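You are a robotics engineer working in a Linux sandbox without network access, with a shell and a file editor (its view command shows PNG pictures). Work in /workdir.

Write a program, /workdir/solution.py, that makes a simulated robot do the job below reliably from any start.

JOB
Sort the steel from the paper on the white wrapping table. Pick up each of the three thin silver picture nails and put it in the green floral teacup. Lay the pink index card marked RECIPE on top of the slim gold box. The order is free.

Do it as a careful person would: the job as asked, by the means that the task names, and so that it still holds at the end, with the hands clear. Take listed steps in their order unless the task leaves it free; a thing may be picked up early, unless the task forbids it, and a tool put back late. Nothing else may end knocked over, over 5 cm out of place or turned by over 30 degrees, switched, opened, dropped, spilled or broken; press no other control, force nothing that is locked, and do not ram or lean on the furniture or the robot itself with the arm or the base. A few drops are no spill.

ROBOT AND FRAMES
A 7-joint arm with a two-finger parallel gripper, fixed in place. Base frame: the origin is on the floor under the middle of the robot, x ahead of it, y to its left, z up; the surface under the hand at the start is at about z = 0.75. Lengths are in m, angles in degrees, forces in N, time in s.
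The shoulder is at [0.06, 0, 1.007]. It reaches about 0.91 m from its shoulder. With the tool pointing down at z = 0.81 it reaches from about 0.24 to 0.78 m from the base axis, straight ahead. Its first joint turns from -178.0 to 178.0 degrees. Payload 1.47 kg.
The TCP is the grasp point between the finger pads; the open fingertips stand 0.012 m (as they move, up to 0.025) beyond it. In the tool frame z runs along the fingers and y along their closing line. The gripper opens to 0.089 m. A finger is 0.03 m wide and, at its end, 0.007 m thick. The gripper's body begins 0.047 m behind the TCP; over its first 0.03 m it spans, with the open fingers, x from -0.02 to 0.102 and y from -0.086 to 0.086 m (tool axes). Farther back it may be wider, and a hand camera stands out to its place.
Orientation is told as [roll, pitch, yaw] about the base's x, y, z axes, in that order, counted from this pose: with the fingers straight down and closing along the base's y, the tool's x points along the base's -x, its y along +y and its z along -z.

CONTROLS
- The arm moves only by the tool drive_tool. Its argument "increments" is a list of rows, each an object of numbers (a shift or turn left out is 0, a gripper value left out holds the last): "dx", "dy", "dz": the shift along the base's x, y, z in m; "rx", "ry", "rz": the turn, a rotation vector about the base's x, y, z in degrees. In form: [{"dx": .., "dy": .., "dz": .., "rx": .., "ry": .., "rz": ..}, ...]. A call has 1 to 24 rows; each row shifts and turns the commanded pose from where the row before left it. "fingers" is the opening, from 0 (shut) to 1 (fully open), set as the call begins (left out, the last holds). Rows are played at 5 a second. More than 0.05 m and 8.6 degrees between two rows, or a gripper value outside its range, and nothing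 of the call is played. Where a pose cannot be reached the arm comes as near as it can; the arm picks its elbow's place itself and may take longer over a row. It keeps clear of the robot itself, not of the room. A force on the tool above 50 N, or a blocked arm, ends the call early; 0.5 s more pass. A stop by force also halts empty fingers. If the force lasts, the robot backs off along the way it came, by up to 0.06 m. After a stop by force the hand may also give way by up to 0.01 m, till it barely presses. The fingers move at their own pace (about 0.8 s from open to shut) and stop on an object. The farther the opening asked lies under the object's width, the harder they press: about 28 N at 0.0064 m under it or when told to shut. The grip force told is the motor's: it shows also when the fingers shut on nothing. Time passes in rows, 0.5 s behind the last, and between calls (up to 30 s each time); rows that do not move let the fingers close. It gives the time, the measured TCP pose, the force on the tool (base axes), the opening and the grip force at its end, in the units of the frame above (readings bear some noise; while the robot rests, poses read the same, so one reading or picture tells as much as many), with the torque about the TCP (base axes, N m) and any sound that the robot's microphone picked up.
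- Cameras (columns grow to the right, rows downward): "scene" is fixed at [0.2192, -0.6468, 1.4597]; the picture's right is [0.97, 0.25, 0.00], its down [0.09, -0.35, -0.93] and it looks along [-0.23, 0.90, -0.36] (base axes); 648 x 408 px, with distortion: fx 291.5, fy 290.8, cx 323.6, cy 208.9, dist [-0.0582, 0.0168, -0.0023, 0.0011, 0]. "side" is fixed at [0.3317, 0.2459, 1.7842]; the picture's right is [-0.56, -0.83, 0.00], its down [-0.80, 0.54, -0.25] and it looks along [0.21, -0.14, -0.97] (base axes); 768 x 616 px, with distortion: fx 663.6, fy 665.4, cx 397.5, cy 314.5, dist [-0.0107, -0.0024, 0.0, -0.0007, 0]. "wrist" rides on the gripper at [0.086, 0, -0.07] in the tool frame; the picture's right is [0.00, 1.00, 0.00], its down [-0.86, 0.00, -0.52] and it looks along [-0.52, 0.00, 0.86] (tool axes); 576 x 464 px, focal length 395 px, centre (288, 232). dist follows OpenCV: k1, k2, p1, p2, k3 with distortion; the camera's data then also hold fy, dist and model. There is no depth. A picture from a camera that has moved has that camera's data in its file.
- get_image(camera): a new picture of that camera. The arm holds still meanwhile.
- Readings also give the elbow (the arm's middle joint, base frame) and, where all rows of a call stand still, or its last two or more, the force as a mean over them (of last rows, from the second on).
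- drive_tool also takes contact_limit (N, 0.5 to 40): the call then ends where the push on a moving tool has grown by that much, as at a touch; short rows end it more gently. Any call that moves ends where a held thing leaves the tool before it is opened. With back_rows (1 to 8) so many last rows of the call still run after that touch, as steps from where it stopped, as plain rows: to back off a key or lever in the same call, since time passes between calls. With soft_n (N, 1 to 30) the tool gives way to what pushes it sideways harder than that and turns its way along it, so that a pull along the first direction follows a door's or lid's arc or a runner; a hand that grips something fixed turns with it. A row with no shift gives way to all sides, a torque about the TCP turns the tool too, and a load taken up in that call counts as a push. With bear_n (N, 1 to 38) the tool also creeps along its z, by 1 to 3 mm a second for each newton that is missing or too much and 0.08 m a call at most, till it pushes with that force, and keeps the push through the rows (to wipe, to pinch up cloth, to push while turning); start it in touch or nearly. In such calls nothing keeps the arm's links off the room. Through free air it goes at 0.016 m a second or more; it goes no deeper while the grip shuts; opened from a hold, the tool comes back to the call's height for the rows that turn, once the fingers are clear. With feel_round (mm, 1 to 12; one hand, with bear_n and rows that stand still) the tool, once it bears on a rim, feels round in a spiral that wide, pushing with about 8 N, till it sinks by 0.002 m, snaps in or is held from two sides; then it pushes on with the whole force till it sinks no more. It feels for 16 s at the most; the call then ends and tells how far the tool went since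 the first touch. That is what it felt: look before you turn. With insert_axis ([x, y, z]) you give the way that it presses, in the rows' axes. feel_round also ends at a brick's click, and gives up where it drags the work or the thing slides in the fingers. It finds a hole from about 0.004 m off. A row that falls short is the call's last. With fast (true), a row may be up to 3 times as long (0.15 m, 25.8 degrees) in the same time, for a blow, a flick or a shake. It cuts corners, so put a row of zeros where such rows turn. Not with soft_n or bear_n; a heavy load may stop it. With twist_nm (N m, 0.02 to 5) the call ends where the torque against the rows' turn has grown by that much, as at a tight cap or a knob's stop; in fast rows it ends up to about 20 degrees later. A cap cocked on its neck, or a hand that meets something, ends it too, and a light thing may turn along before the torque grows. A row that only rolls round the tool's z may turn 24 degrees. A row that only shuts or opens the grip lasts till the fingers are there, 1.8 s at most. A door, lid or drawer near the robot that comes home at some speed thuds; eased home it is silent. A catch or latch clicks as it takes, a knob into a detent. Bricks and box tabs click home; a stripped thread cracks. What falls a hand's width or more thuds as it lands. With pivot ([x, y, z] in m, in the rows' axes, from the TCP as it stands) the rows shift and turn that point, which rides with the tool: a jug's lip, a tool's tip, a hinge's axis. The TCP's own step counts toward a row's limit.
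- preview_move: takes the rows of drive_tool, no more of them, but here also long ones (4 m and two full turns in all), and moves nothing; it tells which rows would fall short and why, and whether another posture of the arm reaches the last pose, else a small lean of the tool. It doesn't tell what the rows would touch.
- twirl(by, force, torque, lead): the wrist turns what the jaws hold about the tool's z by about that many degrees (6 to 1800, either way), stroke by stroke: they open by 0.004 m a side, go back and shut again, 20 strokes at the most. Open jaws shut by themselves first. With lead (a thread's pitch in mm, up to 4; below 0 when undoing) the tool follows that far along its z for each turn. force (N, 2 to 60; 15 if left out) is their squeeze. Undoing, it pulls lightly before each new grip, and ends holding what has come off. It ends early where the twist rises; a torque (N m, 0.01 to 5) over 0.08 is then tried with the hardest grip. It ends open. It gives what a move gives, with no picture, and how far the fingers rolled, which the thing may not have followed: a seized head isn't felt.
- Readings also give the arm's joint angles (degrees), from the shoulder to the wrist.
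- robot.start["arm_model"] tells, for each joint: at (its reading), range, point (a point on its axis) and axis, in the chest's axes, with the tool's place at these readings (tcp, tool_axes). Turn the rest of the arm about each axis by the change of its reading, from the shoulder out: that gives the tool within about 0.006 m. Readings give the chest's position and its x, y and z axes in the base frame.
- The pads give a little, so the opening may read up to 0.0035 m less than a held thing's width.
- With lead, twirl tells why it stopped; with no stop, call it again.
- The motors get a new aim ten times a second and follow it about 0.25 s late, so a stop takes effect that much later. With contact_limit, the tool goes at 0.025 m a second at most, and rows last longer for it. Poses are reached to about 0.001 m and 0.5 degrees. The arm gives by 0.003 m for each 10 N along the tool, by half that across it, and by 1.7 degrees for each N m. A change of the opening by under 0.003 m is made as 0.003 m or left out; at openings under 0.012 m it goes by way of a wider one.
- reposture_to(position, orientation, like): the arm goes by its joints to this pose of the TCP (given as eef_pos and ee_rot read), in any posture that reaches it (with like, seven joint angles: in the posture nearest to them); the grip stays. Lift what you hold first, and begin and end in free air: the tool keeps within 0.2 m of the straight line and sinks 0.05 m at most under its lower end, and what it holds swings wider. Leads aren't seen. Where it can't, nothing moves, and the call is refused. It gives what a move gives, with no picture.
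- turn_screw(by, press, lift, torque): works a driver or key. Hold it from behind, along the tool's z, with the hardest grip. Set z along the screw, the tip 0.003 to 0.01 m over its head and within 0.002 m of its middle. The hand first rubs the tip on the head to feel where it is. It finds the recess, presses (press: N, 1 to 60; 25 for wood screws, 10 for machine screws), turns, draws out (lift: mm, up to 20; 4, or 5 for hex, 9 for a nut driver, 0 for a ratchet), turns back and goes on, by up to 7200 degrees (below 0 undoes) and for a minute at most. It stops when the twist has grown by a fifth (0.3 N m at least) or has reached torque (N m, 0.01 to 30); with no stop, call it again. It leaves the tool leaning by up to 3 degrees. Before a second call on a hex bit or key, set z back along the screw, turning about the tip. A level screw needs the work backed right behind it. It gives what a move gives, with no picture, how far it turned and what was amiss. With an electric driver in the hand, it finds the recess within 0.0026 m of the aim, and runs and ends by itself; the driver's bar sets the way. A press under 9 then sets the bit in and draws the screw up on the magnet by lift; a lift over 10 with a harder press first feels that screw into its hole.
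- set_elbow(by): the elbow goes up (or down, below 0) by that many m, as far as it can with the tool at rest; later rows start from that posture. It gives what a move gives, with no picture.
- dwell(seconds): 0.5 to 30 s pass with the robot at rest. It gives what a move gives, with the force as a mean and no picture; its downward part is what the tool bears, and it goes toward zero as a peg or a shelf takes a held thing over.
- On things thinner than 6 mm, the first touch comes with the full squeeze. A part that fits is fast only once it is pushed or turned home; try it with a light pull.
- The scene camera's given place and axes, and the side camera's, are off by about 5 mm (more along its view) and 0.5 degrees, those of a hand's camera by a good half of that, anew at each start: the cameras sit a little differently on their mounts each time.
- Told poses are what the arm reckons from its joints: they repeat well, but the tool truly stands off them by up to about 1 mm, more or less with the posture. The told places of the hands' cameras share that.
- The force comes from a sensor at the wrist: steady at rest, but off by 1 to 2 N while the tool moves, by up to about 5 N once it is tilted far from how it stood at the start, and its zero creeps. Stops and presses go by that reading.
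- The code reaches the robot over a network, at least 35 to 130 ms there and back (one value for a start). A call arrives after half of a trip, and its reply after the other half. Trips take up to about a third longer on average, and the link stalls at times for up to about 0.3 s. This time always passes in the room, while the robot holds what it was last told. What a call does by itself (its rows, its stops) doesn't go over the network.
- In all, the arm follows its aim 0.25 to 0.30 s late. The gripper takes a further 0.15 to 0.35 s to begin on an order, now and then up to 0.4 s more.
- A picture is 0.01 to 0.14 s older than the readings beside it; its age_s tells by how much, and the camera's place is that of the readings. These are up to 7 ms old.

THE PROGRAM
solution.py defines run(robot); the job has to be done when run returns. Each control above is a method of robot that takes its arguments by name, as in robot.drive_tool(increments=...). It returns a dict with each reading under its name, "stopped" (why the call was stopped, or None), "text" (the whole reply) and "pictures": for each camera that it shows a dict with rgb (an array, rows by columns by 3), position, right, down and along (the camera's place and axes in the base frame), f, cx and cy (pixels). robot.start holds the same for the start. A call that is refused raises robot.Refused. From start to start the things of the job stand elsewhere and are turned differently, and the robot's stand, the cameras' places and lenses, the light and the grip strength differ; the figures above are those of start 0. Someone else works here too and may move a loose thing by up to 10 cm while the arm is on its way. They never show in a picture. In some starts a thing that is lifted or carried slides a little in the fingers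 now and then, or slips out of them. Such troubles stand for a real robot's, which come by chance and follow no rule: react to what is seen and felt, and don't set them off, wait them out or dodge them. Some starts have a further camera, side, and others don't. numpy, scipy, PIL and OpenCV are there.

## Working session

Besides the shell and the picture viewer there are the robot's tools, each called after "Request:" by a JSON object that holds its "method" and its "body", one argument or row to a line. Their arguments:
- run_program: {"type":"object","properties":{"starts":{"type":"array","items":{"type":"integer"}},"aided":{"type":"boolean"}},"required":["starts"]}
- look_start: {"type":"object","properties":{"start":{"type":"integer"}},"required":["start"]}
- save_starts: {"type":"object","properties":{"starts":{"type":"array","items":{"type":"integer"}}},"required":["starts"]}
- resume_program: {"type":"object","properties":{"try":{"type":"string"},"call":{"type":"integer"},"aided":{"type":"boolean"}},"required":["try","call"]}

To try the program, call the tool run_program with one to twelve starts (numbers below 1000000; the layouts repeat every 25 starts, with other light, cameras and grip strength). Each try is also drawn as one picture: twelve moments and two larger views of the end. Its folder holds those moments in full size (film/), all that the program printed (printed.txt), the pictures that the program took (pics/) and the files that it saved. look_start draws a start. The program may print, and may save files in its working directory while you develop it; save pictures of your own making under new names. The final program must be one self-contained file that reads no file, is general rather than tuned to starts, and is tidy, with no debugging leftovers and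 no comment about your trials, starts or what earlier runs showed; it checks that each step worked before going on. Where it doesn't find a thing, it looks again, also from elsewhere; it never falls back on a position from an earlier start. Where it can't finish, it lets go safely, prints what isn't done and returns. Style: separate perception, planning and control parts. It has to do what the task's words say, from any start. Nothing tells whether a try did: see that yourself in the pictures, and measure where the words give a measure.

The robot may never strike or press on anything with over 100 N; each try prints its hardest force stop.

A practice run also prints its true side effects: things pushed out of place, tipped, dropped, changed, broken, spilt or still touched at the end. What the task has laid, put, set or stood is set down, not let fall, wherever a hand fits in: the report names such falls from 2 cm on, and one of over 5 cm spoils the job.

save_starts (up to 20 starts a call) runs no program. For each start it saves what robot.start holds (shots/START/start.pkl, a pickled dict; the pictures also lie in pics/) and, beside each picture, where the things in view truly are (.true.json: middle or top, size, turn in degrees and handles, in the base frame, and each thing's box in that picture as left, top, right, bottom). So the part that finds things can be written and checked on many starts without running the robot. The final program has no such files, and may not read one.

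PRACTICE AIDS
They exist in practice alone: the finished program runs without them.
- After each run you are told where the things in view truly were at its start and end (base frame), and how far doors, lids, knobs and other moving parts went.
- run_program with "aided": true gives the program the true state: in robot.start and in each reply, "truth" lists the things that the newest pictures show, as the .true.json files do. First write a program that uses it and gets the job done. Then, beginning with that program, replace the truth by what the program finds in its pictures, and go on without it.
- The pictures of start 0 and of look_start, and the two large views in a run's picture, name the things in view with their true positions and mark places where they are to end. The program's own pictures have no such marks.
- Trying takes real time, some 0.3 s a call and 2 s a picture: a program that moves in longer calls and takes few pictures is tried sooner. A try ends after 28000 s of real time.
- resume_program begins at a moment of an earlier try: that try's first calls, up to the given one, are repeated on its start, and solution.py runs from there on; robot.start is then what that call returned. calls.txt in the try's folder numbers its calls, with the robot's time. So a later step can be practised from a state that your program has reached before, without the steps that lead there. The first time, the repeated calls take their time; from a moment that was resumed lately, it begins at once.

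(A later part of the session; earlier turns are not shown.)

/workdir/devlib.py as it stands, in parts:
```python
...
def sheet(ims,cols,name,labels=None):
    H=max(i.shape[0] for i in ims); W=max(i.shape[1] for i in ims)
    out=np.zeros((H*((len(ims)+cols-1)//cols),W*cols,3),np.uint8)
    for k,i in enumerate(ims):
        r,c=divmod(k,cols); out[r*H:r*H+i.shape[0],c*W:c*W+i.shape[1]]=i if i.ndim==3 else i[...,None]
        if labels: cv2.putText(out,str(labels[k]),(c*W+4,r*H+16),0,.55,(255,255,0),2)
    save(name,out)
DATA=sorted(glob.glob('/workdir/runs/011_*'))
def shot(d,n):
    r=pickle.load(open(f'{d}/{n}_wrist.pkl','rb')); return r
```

View /workdir/view/a.jpg

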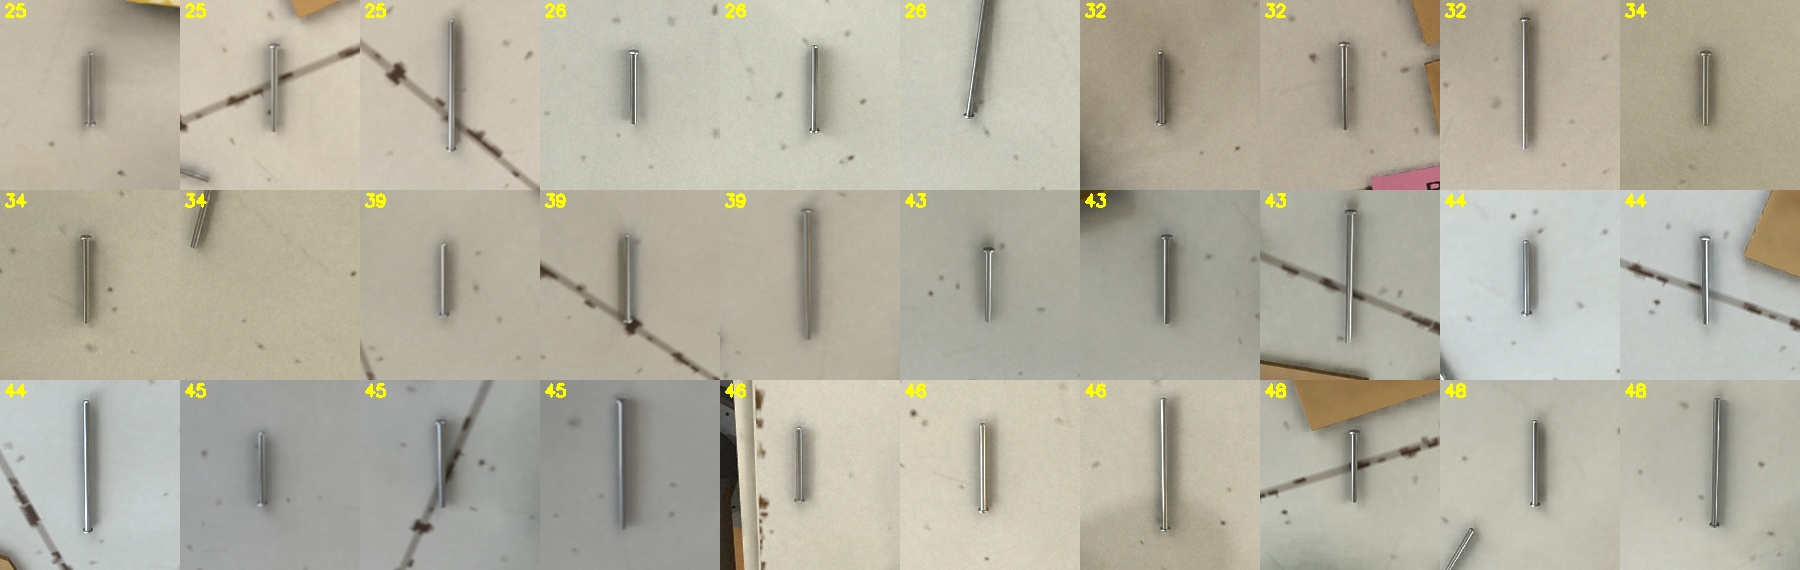

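```bash
cd /workdir
cat > src/a_common.py <<'E'
"""Put three picture nails into the teacup and lay the index card on the gold box.

The nails are pinched from above and lowered into the cup. The card is too thin to be
pinched off the table, so it is pushed part way over the table's edge, taken by its faces
with a level hand, and lowered onto the box. Everything is found with the wrist camera.

A hand pose is [x, y, z, heading, lean, roll]: the TCP, the bearing of the hand's camera
side, the swing of the fingers toward that side, and the roll about the tool's x.
"""
import itertools
from collections import namedtuple

import cv2
import numpy as np
from scipy import ndimage, optimize
from scipy.spatial.transform import Rotation

# ======================================================================================
# The things of the job and the robot (m, degrees)
# ======================================================================================

TABLE_Z = 0.75
CARD_SIZE = (0.127, 0.076, 0.0023)
BOX_SIZE = (0.125, 0.060, 0.016)
CUP_RADIUS, CUP_HEIGHT, CUP_FLOOR, CUP_HANDLE_REACH = 0.039, 0.056, 0.005, 0.068
NAIL_COUNT = 3
NAIL_LENGTHS = (0.034, 0.086)

SHOULDER = np.array([0.06, 0.0])
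FULL_OPENING = 0.089
CAMERA_IN_TOOL = np.array([0.086, 0.0, -0.07])
CAMERA_SLANT = 31.0

Item = namedtuple("Item", "xy yaw length score")


def unit(bearing):
    angle = np.radians(bearing)
    return np.stack([np.cos(angle), np.sin(angle)], axis=-1)


def bearing_of(vector):
    return float(np.degrees(np.arctan2(vector[1], vector[0])))


def azimuth(point):
    return bearing_of(np.asarray(point[:2]) - SHOULDER)


def wrap(angle, period=360.0):
    return (angle + period / 2) % period - period / 2


def distance(a, b):
    return float(np.linalg.norm(np.asarray(a[:2]) - np.asarray(b[:2])))


def tool_axes(pose):
    turn = Rotation.from_euler("ZYX", [pose[3], -pose[4], pose[5]], degrees=True)
    return turn.as_matrix() * [1, -1, -1]


def pose_placing(tool_point, point, heading, lean=0.0, roll=0.0):
    """The hand pose that brings a point of the tool frame to a point of the room."""
    pose = np.array([0.0, 0.0, 0.0, heading, lean, roll])
    pose[:3] = np.asarray(point) - tool_axes(pose) @ tool_point
    return pose


def raised(pose, by):
    return pose + [0, 0, by, 0, 0, 0]


def fingertip_reach(width):
    """How far the fingertips stand beyond the TCP at an opening."""
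    return float(np.interp(width, [0, 0.013, 0.027, 0.053, 0.07, 0.089],
                           [0.0247, 0.0253, 0.0251, 0.0226, 0.019, 0.0125]))


def box_corners(low, high):
    return np.array(list(itertools.product(*zip(low, high))))


def rectangle(xy, yaw, length, width):
    signs = np.array([[1, 1], [-1, 1], [-1, -1], [1, -1]])
    return xy + (signs * [length / 2, width / 2]) @ np.array([unit(yaw), unit(yaw + 90)])


E
cat > src/b_photo.py <<'E'
# ======================================================================================
# Perception
# ======================================================================================

class Grid:
    """A raster over a level patch of the room: rows run along x, columns along y."""

    def __init__(self, low, high, cell):
        self.low, self.cell = np.array(low, float), cell
        self.shape = tuple(np.maximum(np.ceil((np.array(high) - self.low) / cell), 2).astype(int))

    @classmethod
    def around(cls, xy, radius, cell):
        return cls(np.asarray(xy) - radius, np.asarray(xy) + radius, cell)

    def points(self):
        return self.place(np.stack(np.indices(self.shape), axis=-1))

    def place(self, index):
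        return self.low + np.asarray(index) * self.cell

    def read(self, layer, xy, outside=0.0):
        index = np.rint((xy - self.low) / self.cell).astype(int)
        inside = ((index >= 0) & (index < self.shape)).all(axis=-1)
        index = np.clip(index, 0, np.array(self.shape) - 1)
        return np.where(inside, layer[index[..., 0], index[..., 1]], outside)


class Photo:
    """A wrist picture in log colour, which can be read at points of the room."""

    def __init__(self, picture, finger_width, white=(0.0, 0.0, 0.0)):
        self.position = np.array(picture["position"], float)
        self.axes = np.array([picture["right"], picture["down"], picture["along"]], float)
        self.focal, self.centre = picture["f"], np.array([picture["cx"], picture["cy"]])
        self.colour = np.log(np.asarray(picture["rgb"], np.float32) + 4) - np.float32(white)
        self.clear = self._clear_of_fingers(finger_width)

    def _clear_of_fingers(self, width):
        slant = np.radians(CAMERA_SLANT)
        axes = np.array([[0, 1, 0], [-np.cos(slant), 0, -np.sin(slant)],
                         [-np.sin(slant), 0, np.cos(slant)]])
        inner, tip = width / 2, fingertip_reach(width)
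        parts = [box_corners((-0.010, inner, tip - 0.02), (0.010, inner + 0.007, tip)),
                 box_corners((-0.016, inner, tip - 0.05), (0.016, inner + 0.012, tip - 0.018)),
                 box_corners((-0.012, inner, tip - 0.07), (0.012, inner + 0.04, tip - 0.055))]
        hidden = np.zeros(self.colour.shape[:2], np.uint8)
        for side, (a, b) in itertools.product((1, -1), ((0, 1), (1, 2))):
            seen = (np.vstack([parts[a], parts[b]]) * [1, side, 1] - CAMERA_IN_TOOL) @ axes.T
            pixels = self.centre + self.focal * seen[:, :2] / seen[:, 2:]
            cv2.fillConvexPoly(hidden, cv2.convexHull(pixels.astype(np.int32)), 1)
        return 1 - cv2.dilate(hidden, disc(16))

    def pixels(self, xy, z):
        offset = np.concatenate([xy - self.position[:2],
                                 np.full(xy.shape[:-1] + (1,), z - self.position[2])], axis=-1)
        seen = offset @ self.axes.T
        pixels = self.centre + self.focal * seen[..., :2] / np.maximum(seen[..., 2:], 1e-3)
        return np.where(seen[..., 2:] > 0.02, np.clip(pixels, -9999, 9999), -99).astype(np.float32)

    def read(self, layer, xy, z):
        """A picture-sized layer, read at a 2-D array of level points."""
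        return cv2.remap(layer, self.pixels(xy, z), None, cv2.INTER_LINEAR,
                         borderMode=cv2.BORDER_REPLICATE)

    def sees(self, xy, z):
        return cv2.remap(self.clear, self.pixels(xy, z), None, cv2.INTER_NEAREST) > 0

    def footprint(self, z, cell, limit=0.36):
        """A grid over what the picture shows of a level plane, near the camera."""
        rows, columns = self.clear.shape
        corners = (box_corners((0, 0), (columns, rows)) - self.centre) / self.focal
        rays = np.c_[corners, np.ones(4)] @ self.axes
        reach = rays[:, :2] * (self.position[2] - z) / np.maximum(-rays[:, 2:], 0.05)
        hits = self.position[:2] + np.clip(reach, -limit, limit)
        return Grid(hits.min(axis=0), hits.max(axis=0), cell)

    def tints(self, blur=0.8):
        """Redness and blueness against the table's white, and the log brightness."""
        red, green, blue = cv2.split(cv2.GaussianBlur(self.colour, (0, 0), blur))
        return red - green, blue - green, (red + green + blue) / 3


def disc(radius):
    return cv2.getStructuringElement(cv2.MORPH_ELLIPSE, (2 * radius + 1, 2 * radius + 1))


def table_white(photos):
    """The colour cast of the table top: the commonest tint among the bright pixels."""
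    samples = []
    for photo in photos:
        red, blue, light = (layer[photo.clear > 0][::7] for layer in photo.tints(2.0))
        samples.append(np.c_[red, blue][light > np.percentile(light, 90) - 0.35])
    samples = np.vstack(samples)
    tint = np.median(samples, axis=0)
    for spread in (0.15, 0.08, 0.05):
        near = np.abs(samples - tint).max(axis=1) < spread
        if near.any():
            tint = samples[near].mean(axis=0)
    return np.array([tint[0], 0.0, tint[1]])


E
cat > build.sh <<'E'
#!/bin/bash
cd /workdir; cat src/[a-z]_*.py > sol.py
E
chmod +x build.sh; ./build.sh; cat >> devlib.py <<'E'
def photos(d,names):
    import sol
    sv=[shot(d,'sv%d'%k) for k in range(8)]
    w=sol.table_white([sol.Photo(r['pictures']['wrist'],r['gripper_width']) for r in sv])
    out=[]
    for n in names:
        try: r=shot(d,n)
        except FileNotFoundError: continue
        p=sol.Photo(r['pictures']['wrist'],r['gripper_width'],w); p.truth=r['truth']; p.name=d[-2:]+n; p.rgb=r['pictures']['wrist']['rgb']; p.white=w; out.append(p)
    return out
SV=['sv%d'%k for k in range(8)]
E
python3 -c "
from devlib import *; from sol import *
ims=[]
for d,n in ((DATA[0],'sv5'),(DATA[3],'sv1'),(DATA[7],'sv4'),(DATA[5],'hover0')):
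    p=photos(d,[n])[0]; r,b,l=p.tints(); print(p.white)
    im=p.rgb.copy(); im[p.clear==0]=im[p.clear==0]//2+np.uint8([60,0,0])
    ims+=[im,np.clip(128+np.stack([r,-(r+b),b],-1)*500,0,255).astype(np.uint8)]
sheet([cv2.resize(i,None,fx=.75,fy=.75,interpolation=cv2.INTER_AREA) for i in ims],4,'view/a.jpg')
for d in DATA:
    P=photos(d,['card','box','cup']); o=[]
    for p,n,z,off in zip(P,('index card','slim gold box','floral teacup'),(.752,.766,.806),([0,0],[0,0],0)):
        t=[t for t in p.truth if t['name']==n][0]; c=np.array(t['centre'][:2])
        if n[0]=='f': c=c-.014*unit(t['yaw'])*0; xy=(c+.039*unit(np.arange(0,360,5)))[None]
        else: xy=Grid.around(c,.02,.002).points()
        r,b,l=p.tints(); v=p.sees(xy,z)
        o.append([np.percentile(p.read(x,xy,z)[v],[10,50,90]).round(2).tolist() for x in (r,b)])
    print(d[-2:],str(o).replace(' ',''))
"
```

```text
[ 0.04986012  0.         -0.09722929]
[ 0.04543491  0.         -0.1505686 ]
[-0.00071988  0.         -0.02776323]
[ 0.0086535   0.         -0.08009351]
25 [[[0.3,0.39,0.41],[0.23,0.23,0.24]],[[0.02,0.12,0.13],[-0.99,-0.96,-0.16]],[[-0.12,0.0,0.03],[-0.15,-0.06,0.0]]]
26 [[[0.3,0.41,0.43],[0.23,0.24,0.25]],[[0.03,0.13,0.13],[-1.01,-0.98,-0.16]],[[-0.09,-0.01,0.03],[-0.14,-0.01,0.01]]]
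32 [[[0.31,0.42,0.44],[0.23,0.24,0.25]],[[0.03,0.13,0.14],[-1.05,-1.01,-0.17]],[[-0.04,0.0,0.03],[-0.1,-0.02,0.01]]]
34 [[[0.31,0.41,0.44],[0.22,0.23,0.24]],[[0.03,0.12,0.13],[-1.01,-0.96,-0.16]],[[-0.1,-0.03,-0.01],[-0.1,0.01,0.06]]]
39 [[[0.32,0.42,0.44],[0.24,0.25,0.25]],[[0.02,0.11,0.12],[-0.93,-0.89,-0.14]],[[-0.06,-0.0,0.02],[-0.09,-0.02,0.02]]]
43 [[[0.32,0.43,0.45],[0.22,0.22,0.23]],[[0.03,0.12,0.13],[-1.02,-0.99,-0.18]],[[-0.09,-0.02,-0.02],[-0.19,0.0,0.01]]]
44 [[[0.29,0.4,0.42],[0.24,0.25,0.25]],[[0.02,0.12,0.12],[-0.95,-0.93,-0.16]],[[-0.06,-0.02,0.03],[-0.09,0.01,0.06]]]
45 [[[0.33,0.42,0.44],[0.25,0.26,0.26]],[[0.03,0.12,0.13],[-0.97,-0.93,-0.16]],[[-0.06,-0.0,0.03],[-0.08,-0.02,0.03]]]
46 [[[0.3,0.41,0.43],[0.25,0.26,0.27]],[[0.02,0.11,0.12],[-0.99,-0.95,-0.17]],[[-0.09,0.01,0.02],[-0.16,-0.05,-0.01]]]
48 [[[0.31,0.42,0.44],[0.24,0.24,0.25]],[[0.03,0.12,0.13],[-1.01,-0.98,-0.16]],[[-0.1,0.0,0.03],[-0.12,-0.03,0.01]]]
```

View /workdir/view/a.jpg

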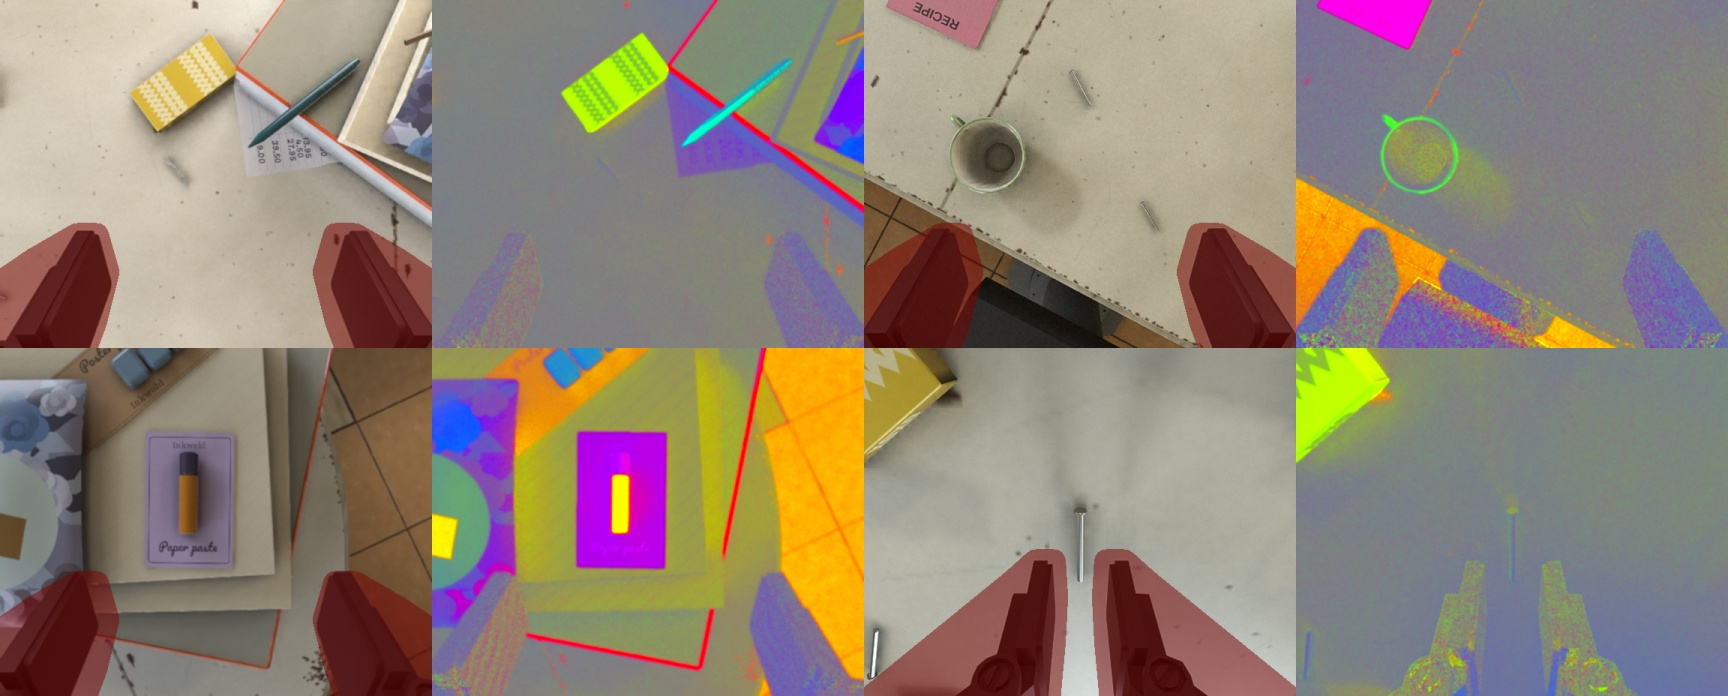

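```bash
cd /workdir && ls -la && cat build.sh && cat src/a_common.py && cat src/b_photo.py
```

```text
total 100
drwxr-xr-x  8 agent agent 4096 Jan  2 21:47 .
drwxr-xr-x 22 root  root  4096 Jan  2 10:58 ..
-rwxr-xr-x  1 agent agent   53 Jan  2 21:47 build.sh
-rw-r--r--  1 agent agent 2310 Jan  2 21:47 devlib.py
-rw-r--r--  1 agent agent 1015 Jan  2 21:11 exp_1.py
-rw-r--r--  1 agent agent 2401 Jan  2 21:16 exp_2.py
-rw-r--r--  1 agent agent 1715 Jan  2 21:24 exp_3.py
-rw-r--r--  1 agent agent 1738 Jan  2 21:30 exp_4.py
-rw-r--r--  1 agent agent 3493 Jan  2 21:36 exp_5.py
-rw-r--r--  1 agent agent 3420 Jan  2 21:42 exp_6.py
-rw-r--r--  1 agent agent 1793 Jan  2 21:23 exp_head.py
-rw-r--r--  1 agent agent 3279 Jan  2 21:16 k_all.py
-rw-r--r--  1 agent agent 1577 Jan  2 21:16 kin.py
drwxr-xr-x  2 agent agent 4096 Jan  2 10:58 pics
drwxr-xr-x 20 agent agent 4096 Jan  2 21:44 runs
drwxr-xr-x 27 agent agent 4096 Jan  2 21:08 shots
-rw-r--r--  1 agent agent  623 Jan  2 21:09 show_truth.py
-rw-r--r--  1 agent agent 7730 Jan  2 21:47 sol.py
-rw-r--r--  1 agent agent 3420 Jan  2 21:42 solution.py
drwxr-xr-x  2 agent agent 4096 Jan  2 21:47 src
drwxr-xr-x  3 agent agent 4096 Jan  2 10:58 start0
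drwxr-xr-x  2 agent agent 4096 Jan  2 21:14 view
#!/bin/bash
cd /workdir; cat src/[a-z]_*.py > sol.py
"""Put three picture nails into the teacup and lay the index card on the gold box.

The nails are pinched from above and lowered into the cup. The card is too thin to be
pinched off the table, so it is pushed part way over the table's edge, taken by its faces
with a level hand, and lowered onto the box. Everything is found with the wrist camera.

A hand pose is [x, y, z, heading, lean, roll]: the TCP, the bearing of the hand's camera
side, the swing of the fingers toward that side, and the roll about the tool's x.
"""
import itertools
from collections import namedtuple

import cv2
import numpy as np
from scipy import ndimage, optimize
from scipy.spatial.transform import Rotation

# ======================================================================================
# The things of the job and the robot (m, degrees)
# ======================================================================================

TABLE_Z = 0.75
CARD_SIZE = (0.127, 0.076, 0.0023)
BOX_SIZE = (0.125, 0.060, 0.016)
CUP_RADIUS, CUP_HEIGHT, CUP_FLOOR, CUP_HANDLE_REACH = 0.039, 0.056, 0.005, 0.068
NAIL_COUNT = 3
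NAIL_LENGTHS = (0.034, 0.086)

SHOULDER = np.array([0.06, 0.0])
FULL_OPENING = 0.089
CAMERA_IN_TOOL = np.array([0.086, 0.0, -0.07])
CAMERA_SLANT = 31.0

Item = namedtuple("Item", "xy yaw length score")


def unit(bearing):
    angle = np.radians(bearing)
    return np.stack([np.cos(angle), np.sin(angle)], axis=-1)


def bearing_of(vector):
    return float(np.degrees(np.arctan2(vector[1], vector[0])))


def azimuth(point):
    return bearing_of(np.asarray(point[:2]) - SHOULDER)


def wrap(angle, period=360.0):
    return (angle + period / 2) % period - period / 2


def distance(a, b):
    return float(np.linalg.norm(np.asarray(a[:2]) - np.asarray(b[:2])))


def tool_axes(pose):
    turn = Rotation.from_euler("ZYX", [pose[3], -pose[4], pose[5]], degrees=True)
    return turn.as_matrix() * [1, -1, -1]


def pose_placing(tool_point, point, heading, lean=0.0, roll=0.0):
    """The hand pose that brings a point of the tool frame to a point of the room."""
    pose = np.array([0.0, 0.0, 0.0, heading, lean, roll])
    pose[:3] = np.asarray(point) - tool_axes(pose) @ tool_point
    return pose


def raised(pose, by):
    return pose + [0, 0, by, 0, 0, 0]


def fingertip_reach(width):
    """How far the fingertips stand beyond the TCP at an opening."""
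    return float(np.interp(width, [0, 0.013, 0.027, 0.053, 0.07, 0.089],
                           [0.0247, 0.0253, 0.0251, 0.0226, 0.019, 0.0125]))


def box_corners(low, high):
    return np.array(list(itertools.product(*zip(low, high))))


def rectangle(xy, yaw, length, width):
    signs = np.array([[1, 1], [-1, 1], [-1, -1], [1, -1]])
    return xy + (signs * [length / 2, width / 2]) @ np.array([unit(yaw), unit(yaw + 90)])


# ======================================================================================
# Perception
# ======================================================================================

class Grid:
    """A raster over a level patch of the room: rows run along x, columns along y."""

    def __init__(self, low, high, cell):
        self.low, self.cell = np.array(low, float), cell
        self.shape = tuple(np.maximum(np.ceil((np.array(high) - self.low) / cell), 2).astype(int))

    @classmethod
    def around(cls, xy, radius, cell):
        return cls(np.asarray(xy) - radius, np.asarray(xy) + radius, cell)

    def points(self):
        return self.place(np.stack(np.indices(self.shape), axis=-1))

    def place(self, index):
        return self.low + np.asarray(index) * self.cell

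    def read(self, layer, xy, outside=0.0):
        index = np.rint((xy - self.low) / self.cell).astype(int)
        inside = ((index >= 0) & (index < self.shape)).all(axis=-1)
        index = np.clip(index, 0, np.array(self.shape) - 1)
        return np.where(inside, layer[index[..., 0], index[..., 1]], outside)


class Photo:
    """A wrist picture in log colour, which can be read at points of the room."""

    def __init__(self, picture, finger_width, white=(0.0, 0.0, 0.0)):
        self.position = np.array(picture["position"], float)
        self.axes = np.array([picture["right"], picture["down"], picture["along"]], float)
        self.focal, self.centre = picture["f"], np.array([picture["cx"], picture["cy"]])
        self.colour = np.log(np.asarray(picture["rgb"], np.float32) + 4) - np.float32(white)
        self.clear = self._clear_of_fingers(finger_width)

    def _clear_of_fingers(self, width):
        slant = np.radians(CAMERA_SLANT)
        axes = np.array([[0, 1, 0], [-np.cos(slant), 0, -np.sin(slant)],
                         [-np.sin(slant), 0, np.cos(slant)]])
        inner, tip = width / 2, fingertip_reach(width)
        parts = [box_corners((-0.010, inner, tip - 0.02), (0.010, inner + 0.007, tip)),
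                 box_corners((-0.016, inner, tip - 0.05), (0.016, inner + 0.012, tip - 0.018)),
                 box_corners((-0.012, inner, tip - 0.07), (0.012, inner + 0.04, tip - 0.055))]
        hidden = np.zeros(self.colour.shape[:2], np.uint8)
        for side, (a, b) in itertools.product((1, -1), ((0, 1), (1, 2))):
            seen = (np.vstack([parts[a], parts[b]]) * [1, side, 1] - CAMERA_IN_TOOL) @ axes.T
            pixels = self.centre + self.focal * seen[:, :2] / seen[:, 2:]
            cv2.fillConvexPoly(hidden, cv2.convexHull(pixels.astype(np.int32)), 1)
        return 1 - cv2.dilate(hidden, disc(16))

    def pixels(self, xy, z):
        offset = np.concatenate([xy - self.position[:2],
                                 np.full(xy.shape[:-1] + (1,), z - self.position[2])], axis=-1)
        seen = offset @ self.axes.T
        pixels = self.centre + self.focal * seen[..., :2] / np.maximum(seen[..., 2:], 1e-3)
        return np.where(seen[..., 2:] > 0.02, np.clip(pixels, -9999, 9999), -99).astype(np.float32)

    def read(self, layer, xy, z):
        """A picture-sized layer, read at a 2-D array of level points."""
        return cv2.remap(layer, self.pixels(xy, z), None, cv2.INTER_LINEAR,
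                         borderMode=cv2.BORDER_REPLICATE)

    def sees(self, xy, z):
        return cv2.remap(self.clear, self.pixels(xy, z), None, cv2.INTER_NEAREST) > 0

    def footprint(self, z, cell, limit=0.36):
        """A grid over what the picture shows of a level plane, near the camera."""
        rows, columns = self.clear.shape
        corners = (box_corners((0, 0), (columns, rows)) - self.centre) / self.focal
        rays = np.c_[corners, np.ones(4)] @ self.axes
        reach = rays[:, :2] * (self.position[2] - z) / np.maximum(-rays[:, 2:], 0.05)
        hits = self.position[:2] + np.clip(reach, -limit, limit)
        return Grid(hits.min(axis=0), hits.max(axis=0), cell)

    def tints(self, blur=0.8):
        """Redness and blueness against the table's white, and the log brightness."""
        red, green, blue = cv2.split(cv2.GaussianBlur(self.colour, (0, 0), blur))
        return red - green, blue - green, (red + green + blue) / 3


def disc(radius):
    return cv2.getStructuringElement(cv2.MORPH_ELLIPSE, (2 * radius + 1, 2 * radius + 1))


def table_white(photos):
    """The colour cast of the table top: the commonest tint among the bright pixels."""
    samples = []
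    for photo in photos:
        red, blue, light = (layer[photo.clear > 0][::7] for layer in photo.tints(2.0))
        samples.append(np.c_[red, blue][light > np.percentile(light, 90) - 0.35])
    samples = np.vstack(samples)
    tint = np.median(samples, axis=0)
    for spread in (0.15, 0.08, 0.05):
        near = np.abs(samples - tint).max(axis=1) < spread
        if near.any():
            tint = samples[near].mean(axis=0)
    return np.array([tint[0], 0.0, tint[1]])
```

```bash
cd /workdir && cat devlib.py && cat exp_6.py && ls runs
```

```text
import numpy as np, cv2, pickle, json, glob
def project(p,P):
    d=P-np.array(p['position'])
    z=d@np.array(p['along']); x=d@np.array(p['right'])/z; y=d@np.array(p['down'])/z
    if 'dist' in p:
        k1,k2,p1,p2,k3=p['dist']; r=x*x+y*y
        g=1+k1*r+k2*r*r+k3*r**3
        x,y=x*g+2*p1*x*y+p2*(r+2*x*x), y*g+p1*(r+2*y*y)+2*p2*x*y
    u=p['cx']+p['f']*x; v=p['cy']+p.get('fy',p['f'])*y
    return np.stack([np.where(z>0,u,-1e3),np.where(z>0,v,-1e3)],-1)
def ortho(p,x0,x1,y0,y1,res,z=.75):
    xs=np.arange(x1,x0,-res); ys=np.arange(y1,y0,-res)
    P=np.stack(np.broadcast_arrays(xs[:,None],ys[None,:],z),-1)
    m=project(p,P).astype(np.float32)
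    return cv2.remap(p['rgb'],m[...,0],m[...,1],cv2.INTER_CUBIC)
def start(s): return pickle.load(open(f'/workdir/shots/{s}/start.pkl','rb'))
def truth(s):
    th={}
    for f in glob.glob(f'/workdir/shots/{s}/pics/*.true.json'):
        for t in json.load(open(f))['things']:
            if 'centre' in t: th[(t['name'],tuple(t['centre']))]=t
    return list(th.values())
def save(name,rgb): cv2.imwrite(name,np.ascontiguousarray(rgb[...,::-1]))
def load(run,name): 
    r=pickle.load(open(glob.glob(f'/workdir/runs/{run:03d}_*')[0]+f'/{name}.pkl','rb')); return r
def pic(run,name): 
    return list(load(run,name)['pictures'].values())[0]
def sheet(ims,cols,name,labels=None):
    H=max(i.shape[0] for i in ims); W=max(i.shape[1] for i in ims)
    out=np.zeros((H*((len(ims)+cols-1)//cols),W*cols,3),np.uint8)
    for k,i in enumerate(ims):
        r,c=divmod(k,cols); out[r*H:r*H+i.shape[0],c*W:c*W+i.shape[1]]=i if i.ndim==3 else i[...,None]
        if labels: cv2.putText(out,str(labels[k]),(c*W+4,r*H+16),0,.55,(255,255,0),2)
    save(name,out)
DATA=sorted(glob.glob('/workdir/runs/011_*'))
def shot(d,n):
    r=pickle.load(open(f'{d}/{n}_wrist.pkl','rb')); return r
def photos(d,names):
    import sol
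    sv=[shot(d,'sv%d'%k) for k in range(8)]
    w=sol.table_white([sol.Photo(r['pictures']['wrist'],r['gripper_width']) for r in sv])
    out=[]
    for n in names:
        try: r=shot(d,n)
        except FileNotFoundError: continue
        p=sol.Photo(r['pictures']['wrist'],r['gripper_width'],w); p.truth=r['truth']; p.name=d[-2:]+n; p.rgb=r['pictures']['wrist']['rgb']; p.white=w; out.append(p)
    return out
SV=['sv%d'%k for k in range(8)]
import numpy as np, cv2, pickle
from scipy.spatial.transform import Rotation
FD=np.diag([-1.,1,-1])
def rot(p): return Rotation.from_euler('ZYX',[p[3],-p[4],p[5]],degrees=True).as_matrix()@np.diag([1.,-1,-1])
def U(h): return np.array([np.cos(np.radians(h)),np.sin(np.radians(h)),0])
def azi(p): return np.degrees(np.arctan2(p[1],p[0]-.06))
def wrap(a,n=360): return (a+n/2)%n-n/2
class Arm:
    def __init__(s,r): s.r=r; s.last=r.start
    @property
    def R(s): return Rotation.from_euler('xyz',s.last['ee_rot'],degrees=True).as_matrix()@FD
    @property
    def pose(s):
        h,l,r=Rotation.from_matrix(s.R@np.diag([1.,-1,-1])).as_euler('ZYX',degrees=True); p=s.last['eef_pos']
        return np.r_[p,azi(p)+wrap(h-azi(p)),-l,r]
    def rows(s,goal,step=.045,turn=8):
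        a=s.pose; g=np.array(goal,float); g[3]=azi(g)+wrap(g[3]-azi(g))
        def pol(p): return np.r_[np.hypot(p[0]-.06,p[1]),azi(p),p[2:]]
        n=1
        while True:
            w=np.linspace(pol(a),pol(g),n+1); P=np.array([np.r_[U(x[1])[:2]*x[0]+[.06,0],x[2:]] for x in w])
            d=np.diff(P[:,:3],axis=0); t=np.array([Rotation.from_matrix(rot(P[i+1])@rot(P[i]).T).as_rotvec(degrees=True) for i in range(n)])
            if np.linalg.norm(d,axis=1).max()<step and np.linalg.norm(t,axis=1).max()<turn: break
            n+=1
        return [dict(zip(('dx','dy','dz','rx','ry','rz'),map(float,x))) for x in np.c_[d,t]]
    def go(s,g,**kw):
        rows=s.rows(g)
        for i in range(0,len(rows),24):
            s.last=s.r.drive_tool(increments=rows[i:i+24],**kw)
        e=s.pose-g; e[3]=wrap(e[3])
        if s.last['stopped'] or np.abs(e[:3]).max()>.004 or np.abs(e[3:]).max()>2: print('SHORT',np.round(g,3),np.round(e,3),s.last['joint angles'],s.last['stopped'])
    def pic(s,name):
        r=s.r.get_image(camera='wrist'); r.update({k:s.last[k] for k in ('eef_pos','ee_rot','gripper_width','joint angles')})
        pickle.dump(r,open(f'{name}_wrist.pkl','wb')); return r
def view(xy,h,head,t=31.2):
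    p=np.r_[0,0,0,head,t,0]; p[:3]=np.r_[xy[:2],.75+h]-rot(p)@[.086,0,-.07]; return p
def run(robot):
    a=Arm(robot); p=a.pose; az=azi(p); R=rot([0,0,0,az,0,0])
    a.last=robot.reposture_to(position=list(p[:3]),orientation=list(Rotation.from_matrix(R@FD).as_euler('xyz',degrees=True)),like=[az,0,0,90,0,90,0])
    k=0; th={}
    for r,azs in ((.35,(65,28,-8,-45)),(.62,(-25,0,27,54))):
        for az in azs:
            a.go(view(U(az)*r+[.06,0,0],.38,az))
            for t in a.pic('sv%d'%k)['truth']: th[t['name'],t.get('size',[0])[0]]=t
            k+=1
    def one(n): return [t for k,t in sorted(th.items()) if k[0]==n]
    c=one('slim gold box')[0]['centre']; a.go(view(c,.3,azi(c))); a.pic('box')
    for i,n in enumerate(one('picture nail')):
        c=n['centre']; hd=azi(c)+wrap(n['yaw']-azi(c),180)
        a.go([c[0],c[1],.88,hd,0,0],fingers=1); a.pic('look%d'%i)
        if c[0]<.68: 
            a.go([c[0],c[1],.805,hd,0,0],fingers=.25); a.pic('hover%d'%i); a.go([c[0],c[1],.88,hd,0,0])
    c=one('floral teacup')[0]['centre']; a.go([c[0],c[1],.88,azi(c),0,0],fingers=0); a.pic('cup'); print('cup',a.last['joint angles'])
    c=one('index card')[0]['centre']; a.go(view(c,.28,azi(c)),fingers=1); a.pic('card'); print('card',a.last['joint angles'])
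    if c[0]>.55:
        for rows in ([dict(dx=.1)],[dict(dx=.1),dict(dx=.4),dict(rz=300)]):
            r=robot.preview_move(increments=rows); print(r)
003_start10
004_start10
005_start10
006_start10
007_start10
008_start10
009_start6
010_start6
011_start25
011_start26
011_start32
011_start34
011_start39
011_start43
011_start44
011_start45
011_start46
011_start48
```

```bash
cd /workdir && cat > v1.py <<'E'
from devlib import *
d=DATA[0]
ims=[shot(d,n)['pictures']['wrist']['rgb'] for n in SV+['box','look0','look1','look2']]
sheet(ims,4,'view/a.png',SV+['box','look0','look1','look2'])
for t in shot(d,'sv2')['truth']: print(t)
E
python v1.py; nproc; free -g; python -c "import cv2,scipy,numpy;print(cv2.__version__,scipy.__version__,numpy.__version__)"
```

```text
{'name': 'picture nail', 'centre': [0.532, 0.297, 0.752], 'size': [0.05, 0.004, 0.005], 'yaw': -114.0, 'tilt': 0, 'foot_top_z': [0.75, 0.755]}
{'name': 'floral teacup', 'centre': [0.345, 0.11, 0.778], 'size': [0.108, 0.08, 0.056], 'yaw': -52.0, 'tilt': 0, 'foot_top_z': [0.75, 0.806], 'handles': [[0.376, 0.071, 0.786]]}
{'name': 'picture nail', 'centre': [0.687, 0.055, 0.752], 'size': [0.042, 0.004, 0.005], 'yaw': 42.0, 'tilt': 0, 'foot_top_z': [0.75, 0.755]}
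{'name': 'picture nail', 'centre': [0.446, 0.286, 0.752], 'size': [0.075, 0.004, 0.005], 'yaw': -47.0, 'tilt': 0, 'foot_top_z': [0.75, 0.755]}
{'name': 'index card', 'centre': [0.319, 0.294, 0.751], 'size': [0.127, 0.076, 0.002], 'yaw': -75.0, 'tilt': 0, 'foot_top_z': [0.75, 0.752]}
{'name': 'slim gold box', 'centre': [0.795, 0.043, 0.758], 'size': [0.125, 0.06, 0.016], 'yaw': -54.0, 'tilt': 0, 'foot_top_z': [0.75, 0.766]}
{'name': 'ballpoint pen', 'centre': [0.75, -0.085, 0.833], 'size': [0.136, 0.01, 0.011], 'yaw': -52.0, 'tilt': 1, 'foot_top_z': [0.827, 0.839]}
2
               total        used        free      shared  buff/cache   available
Mem:               3           0           3           0           0           3
Swap:              0           0           0
4.12.0 1.16.1 2.3.5
```

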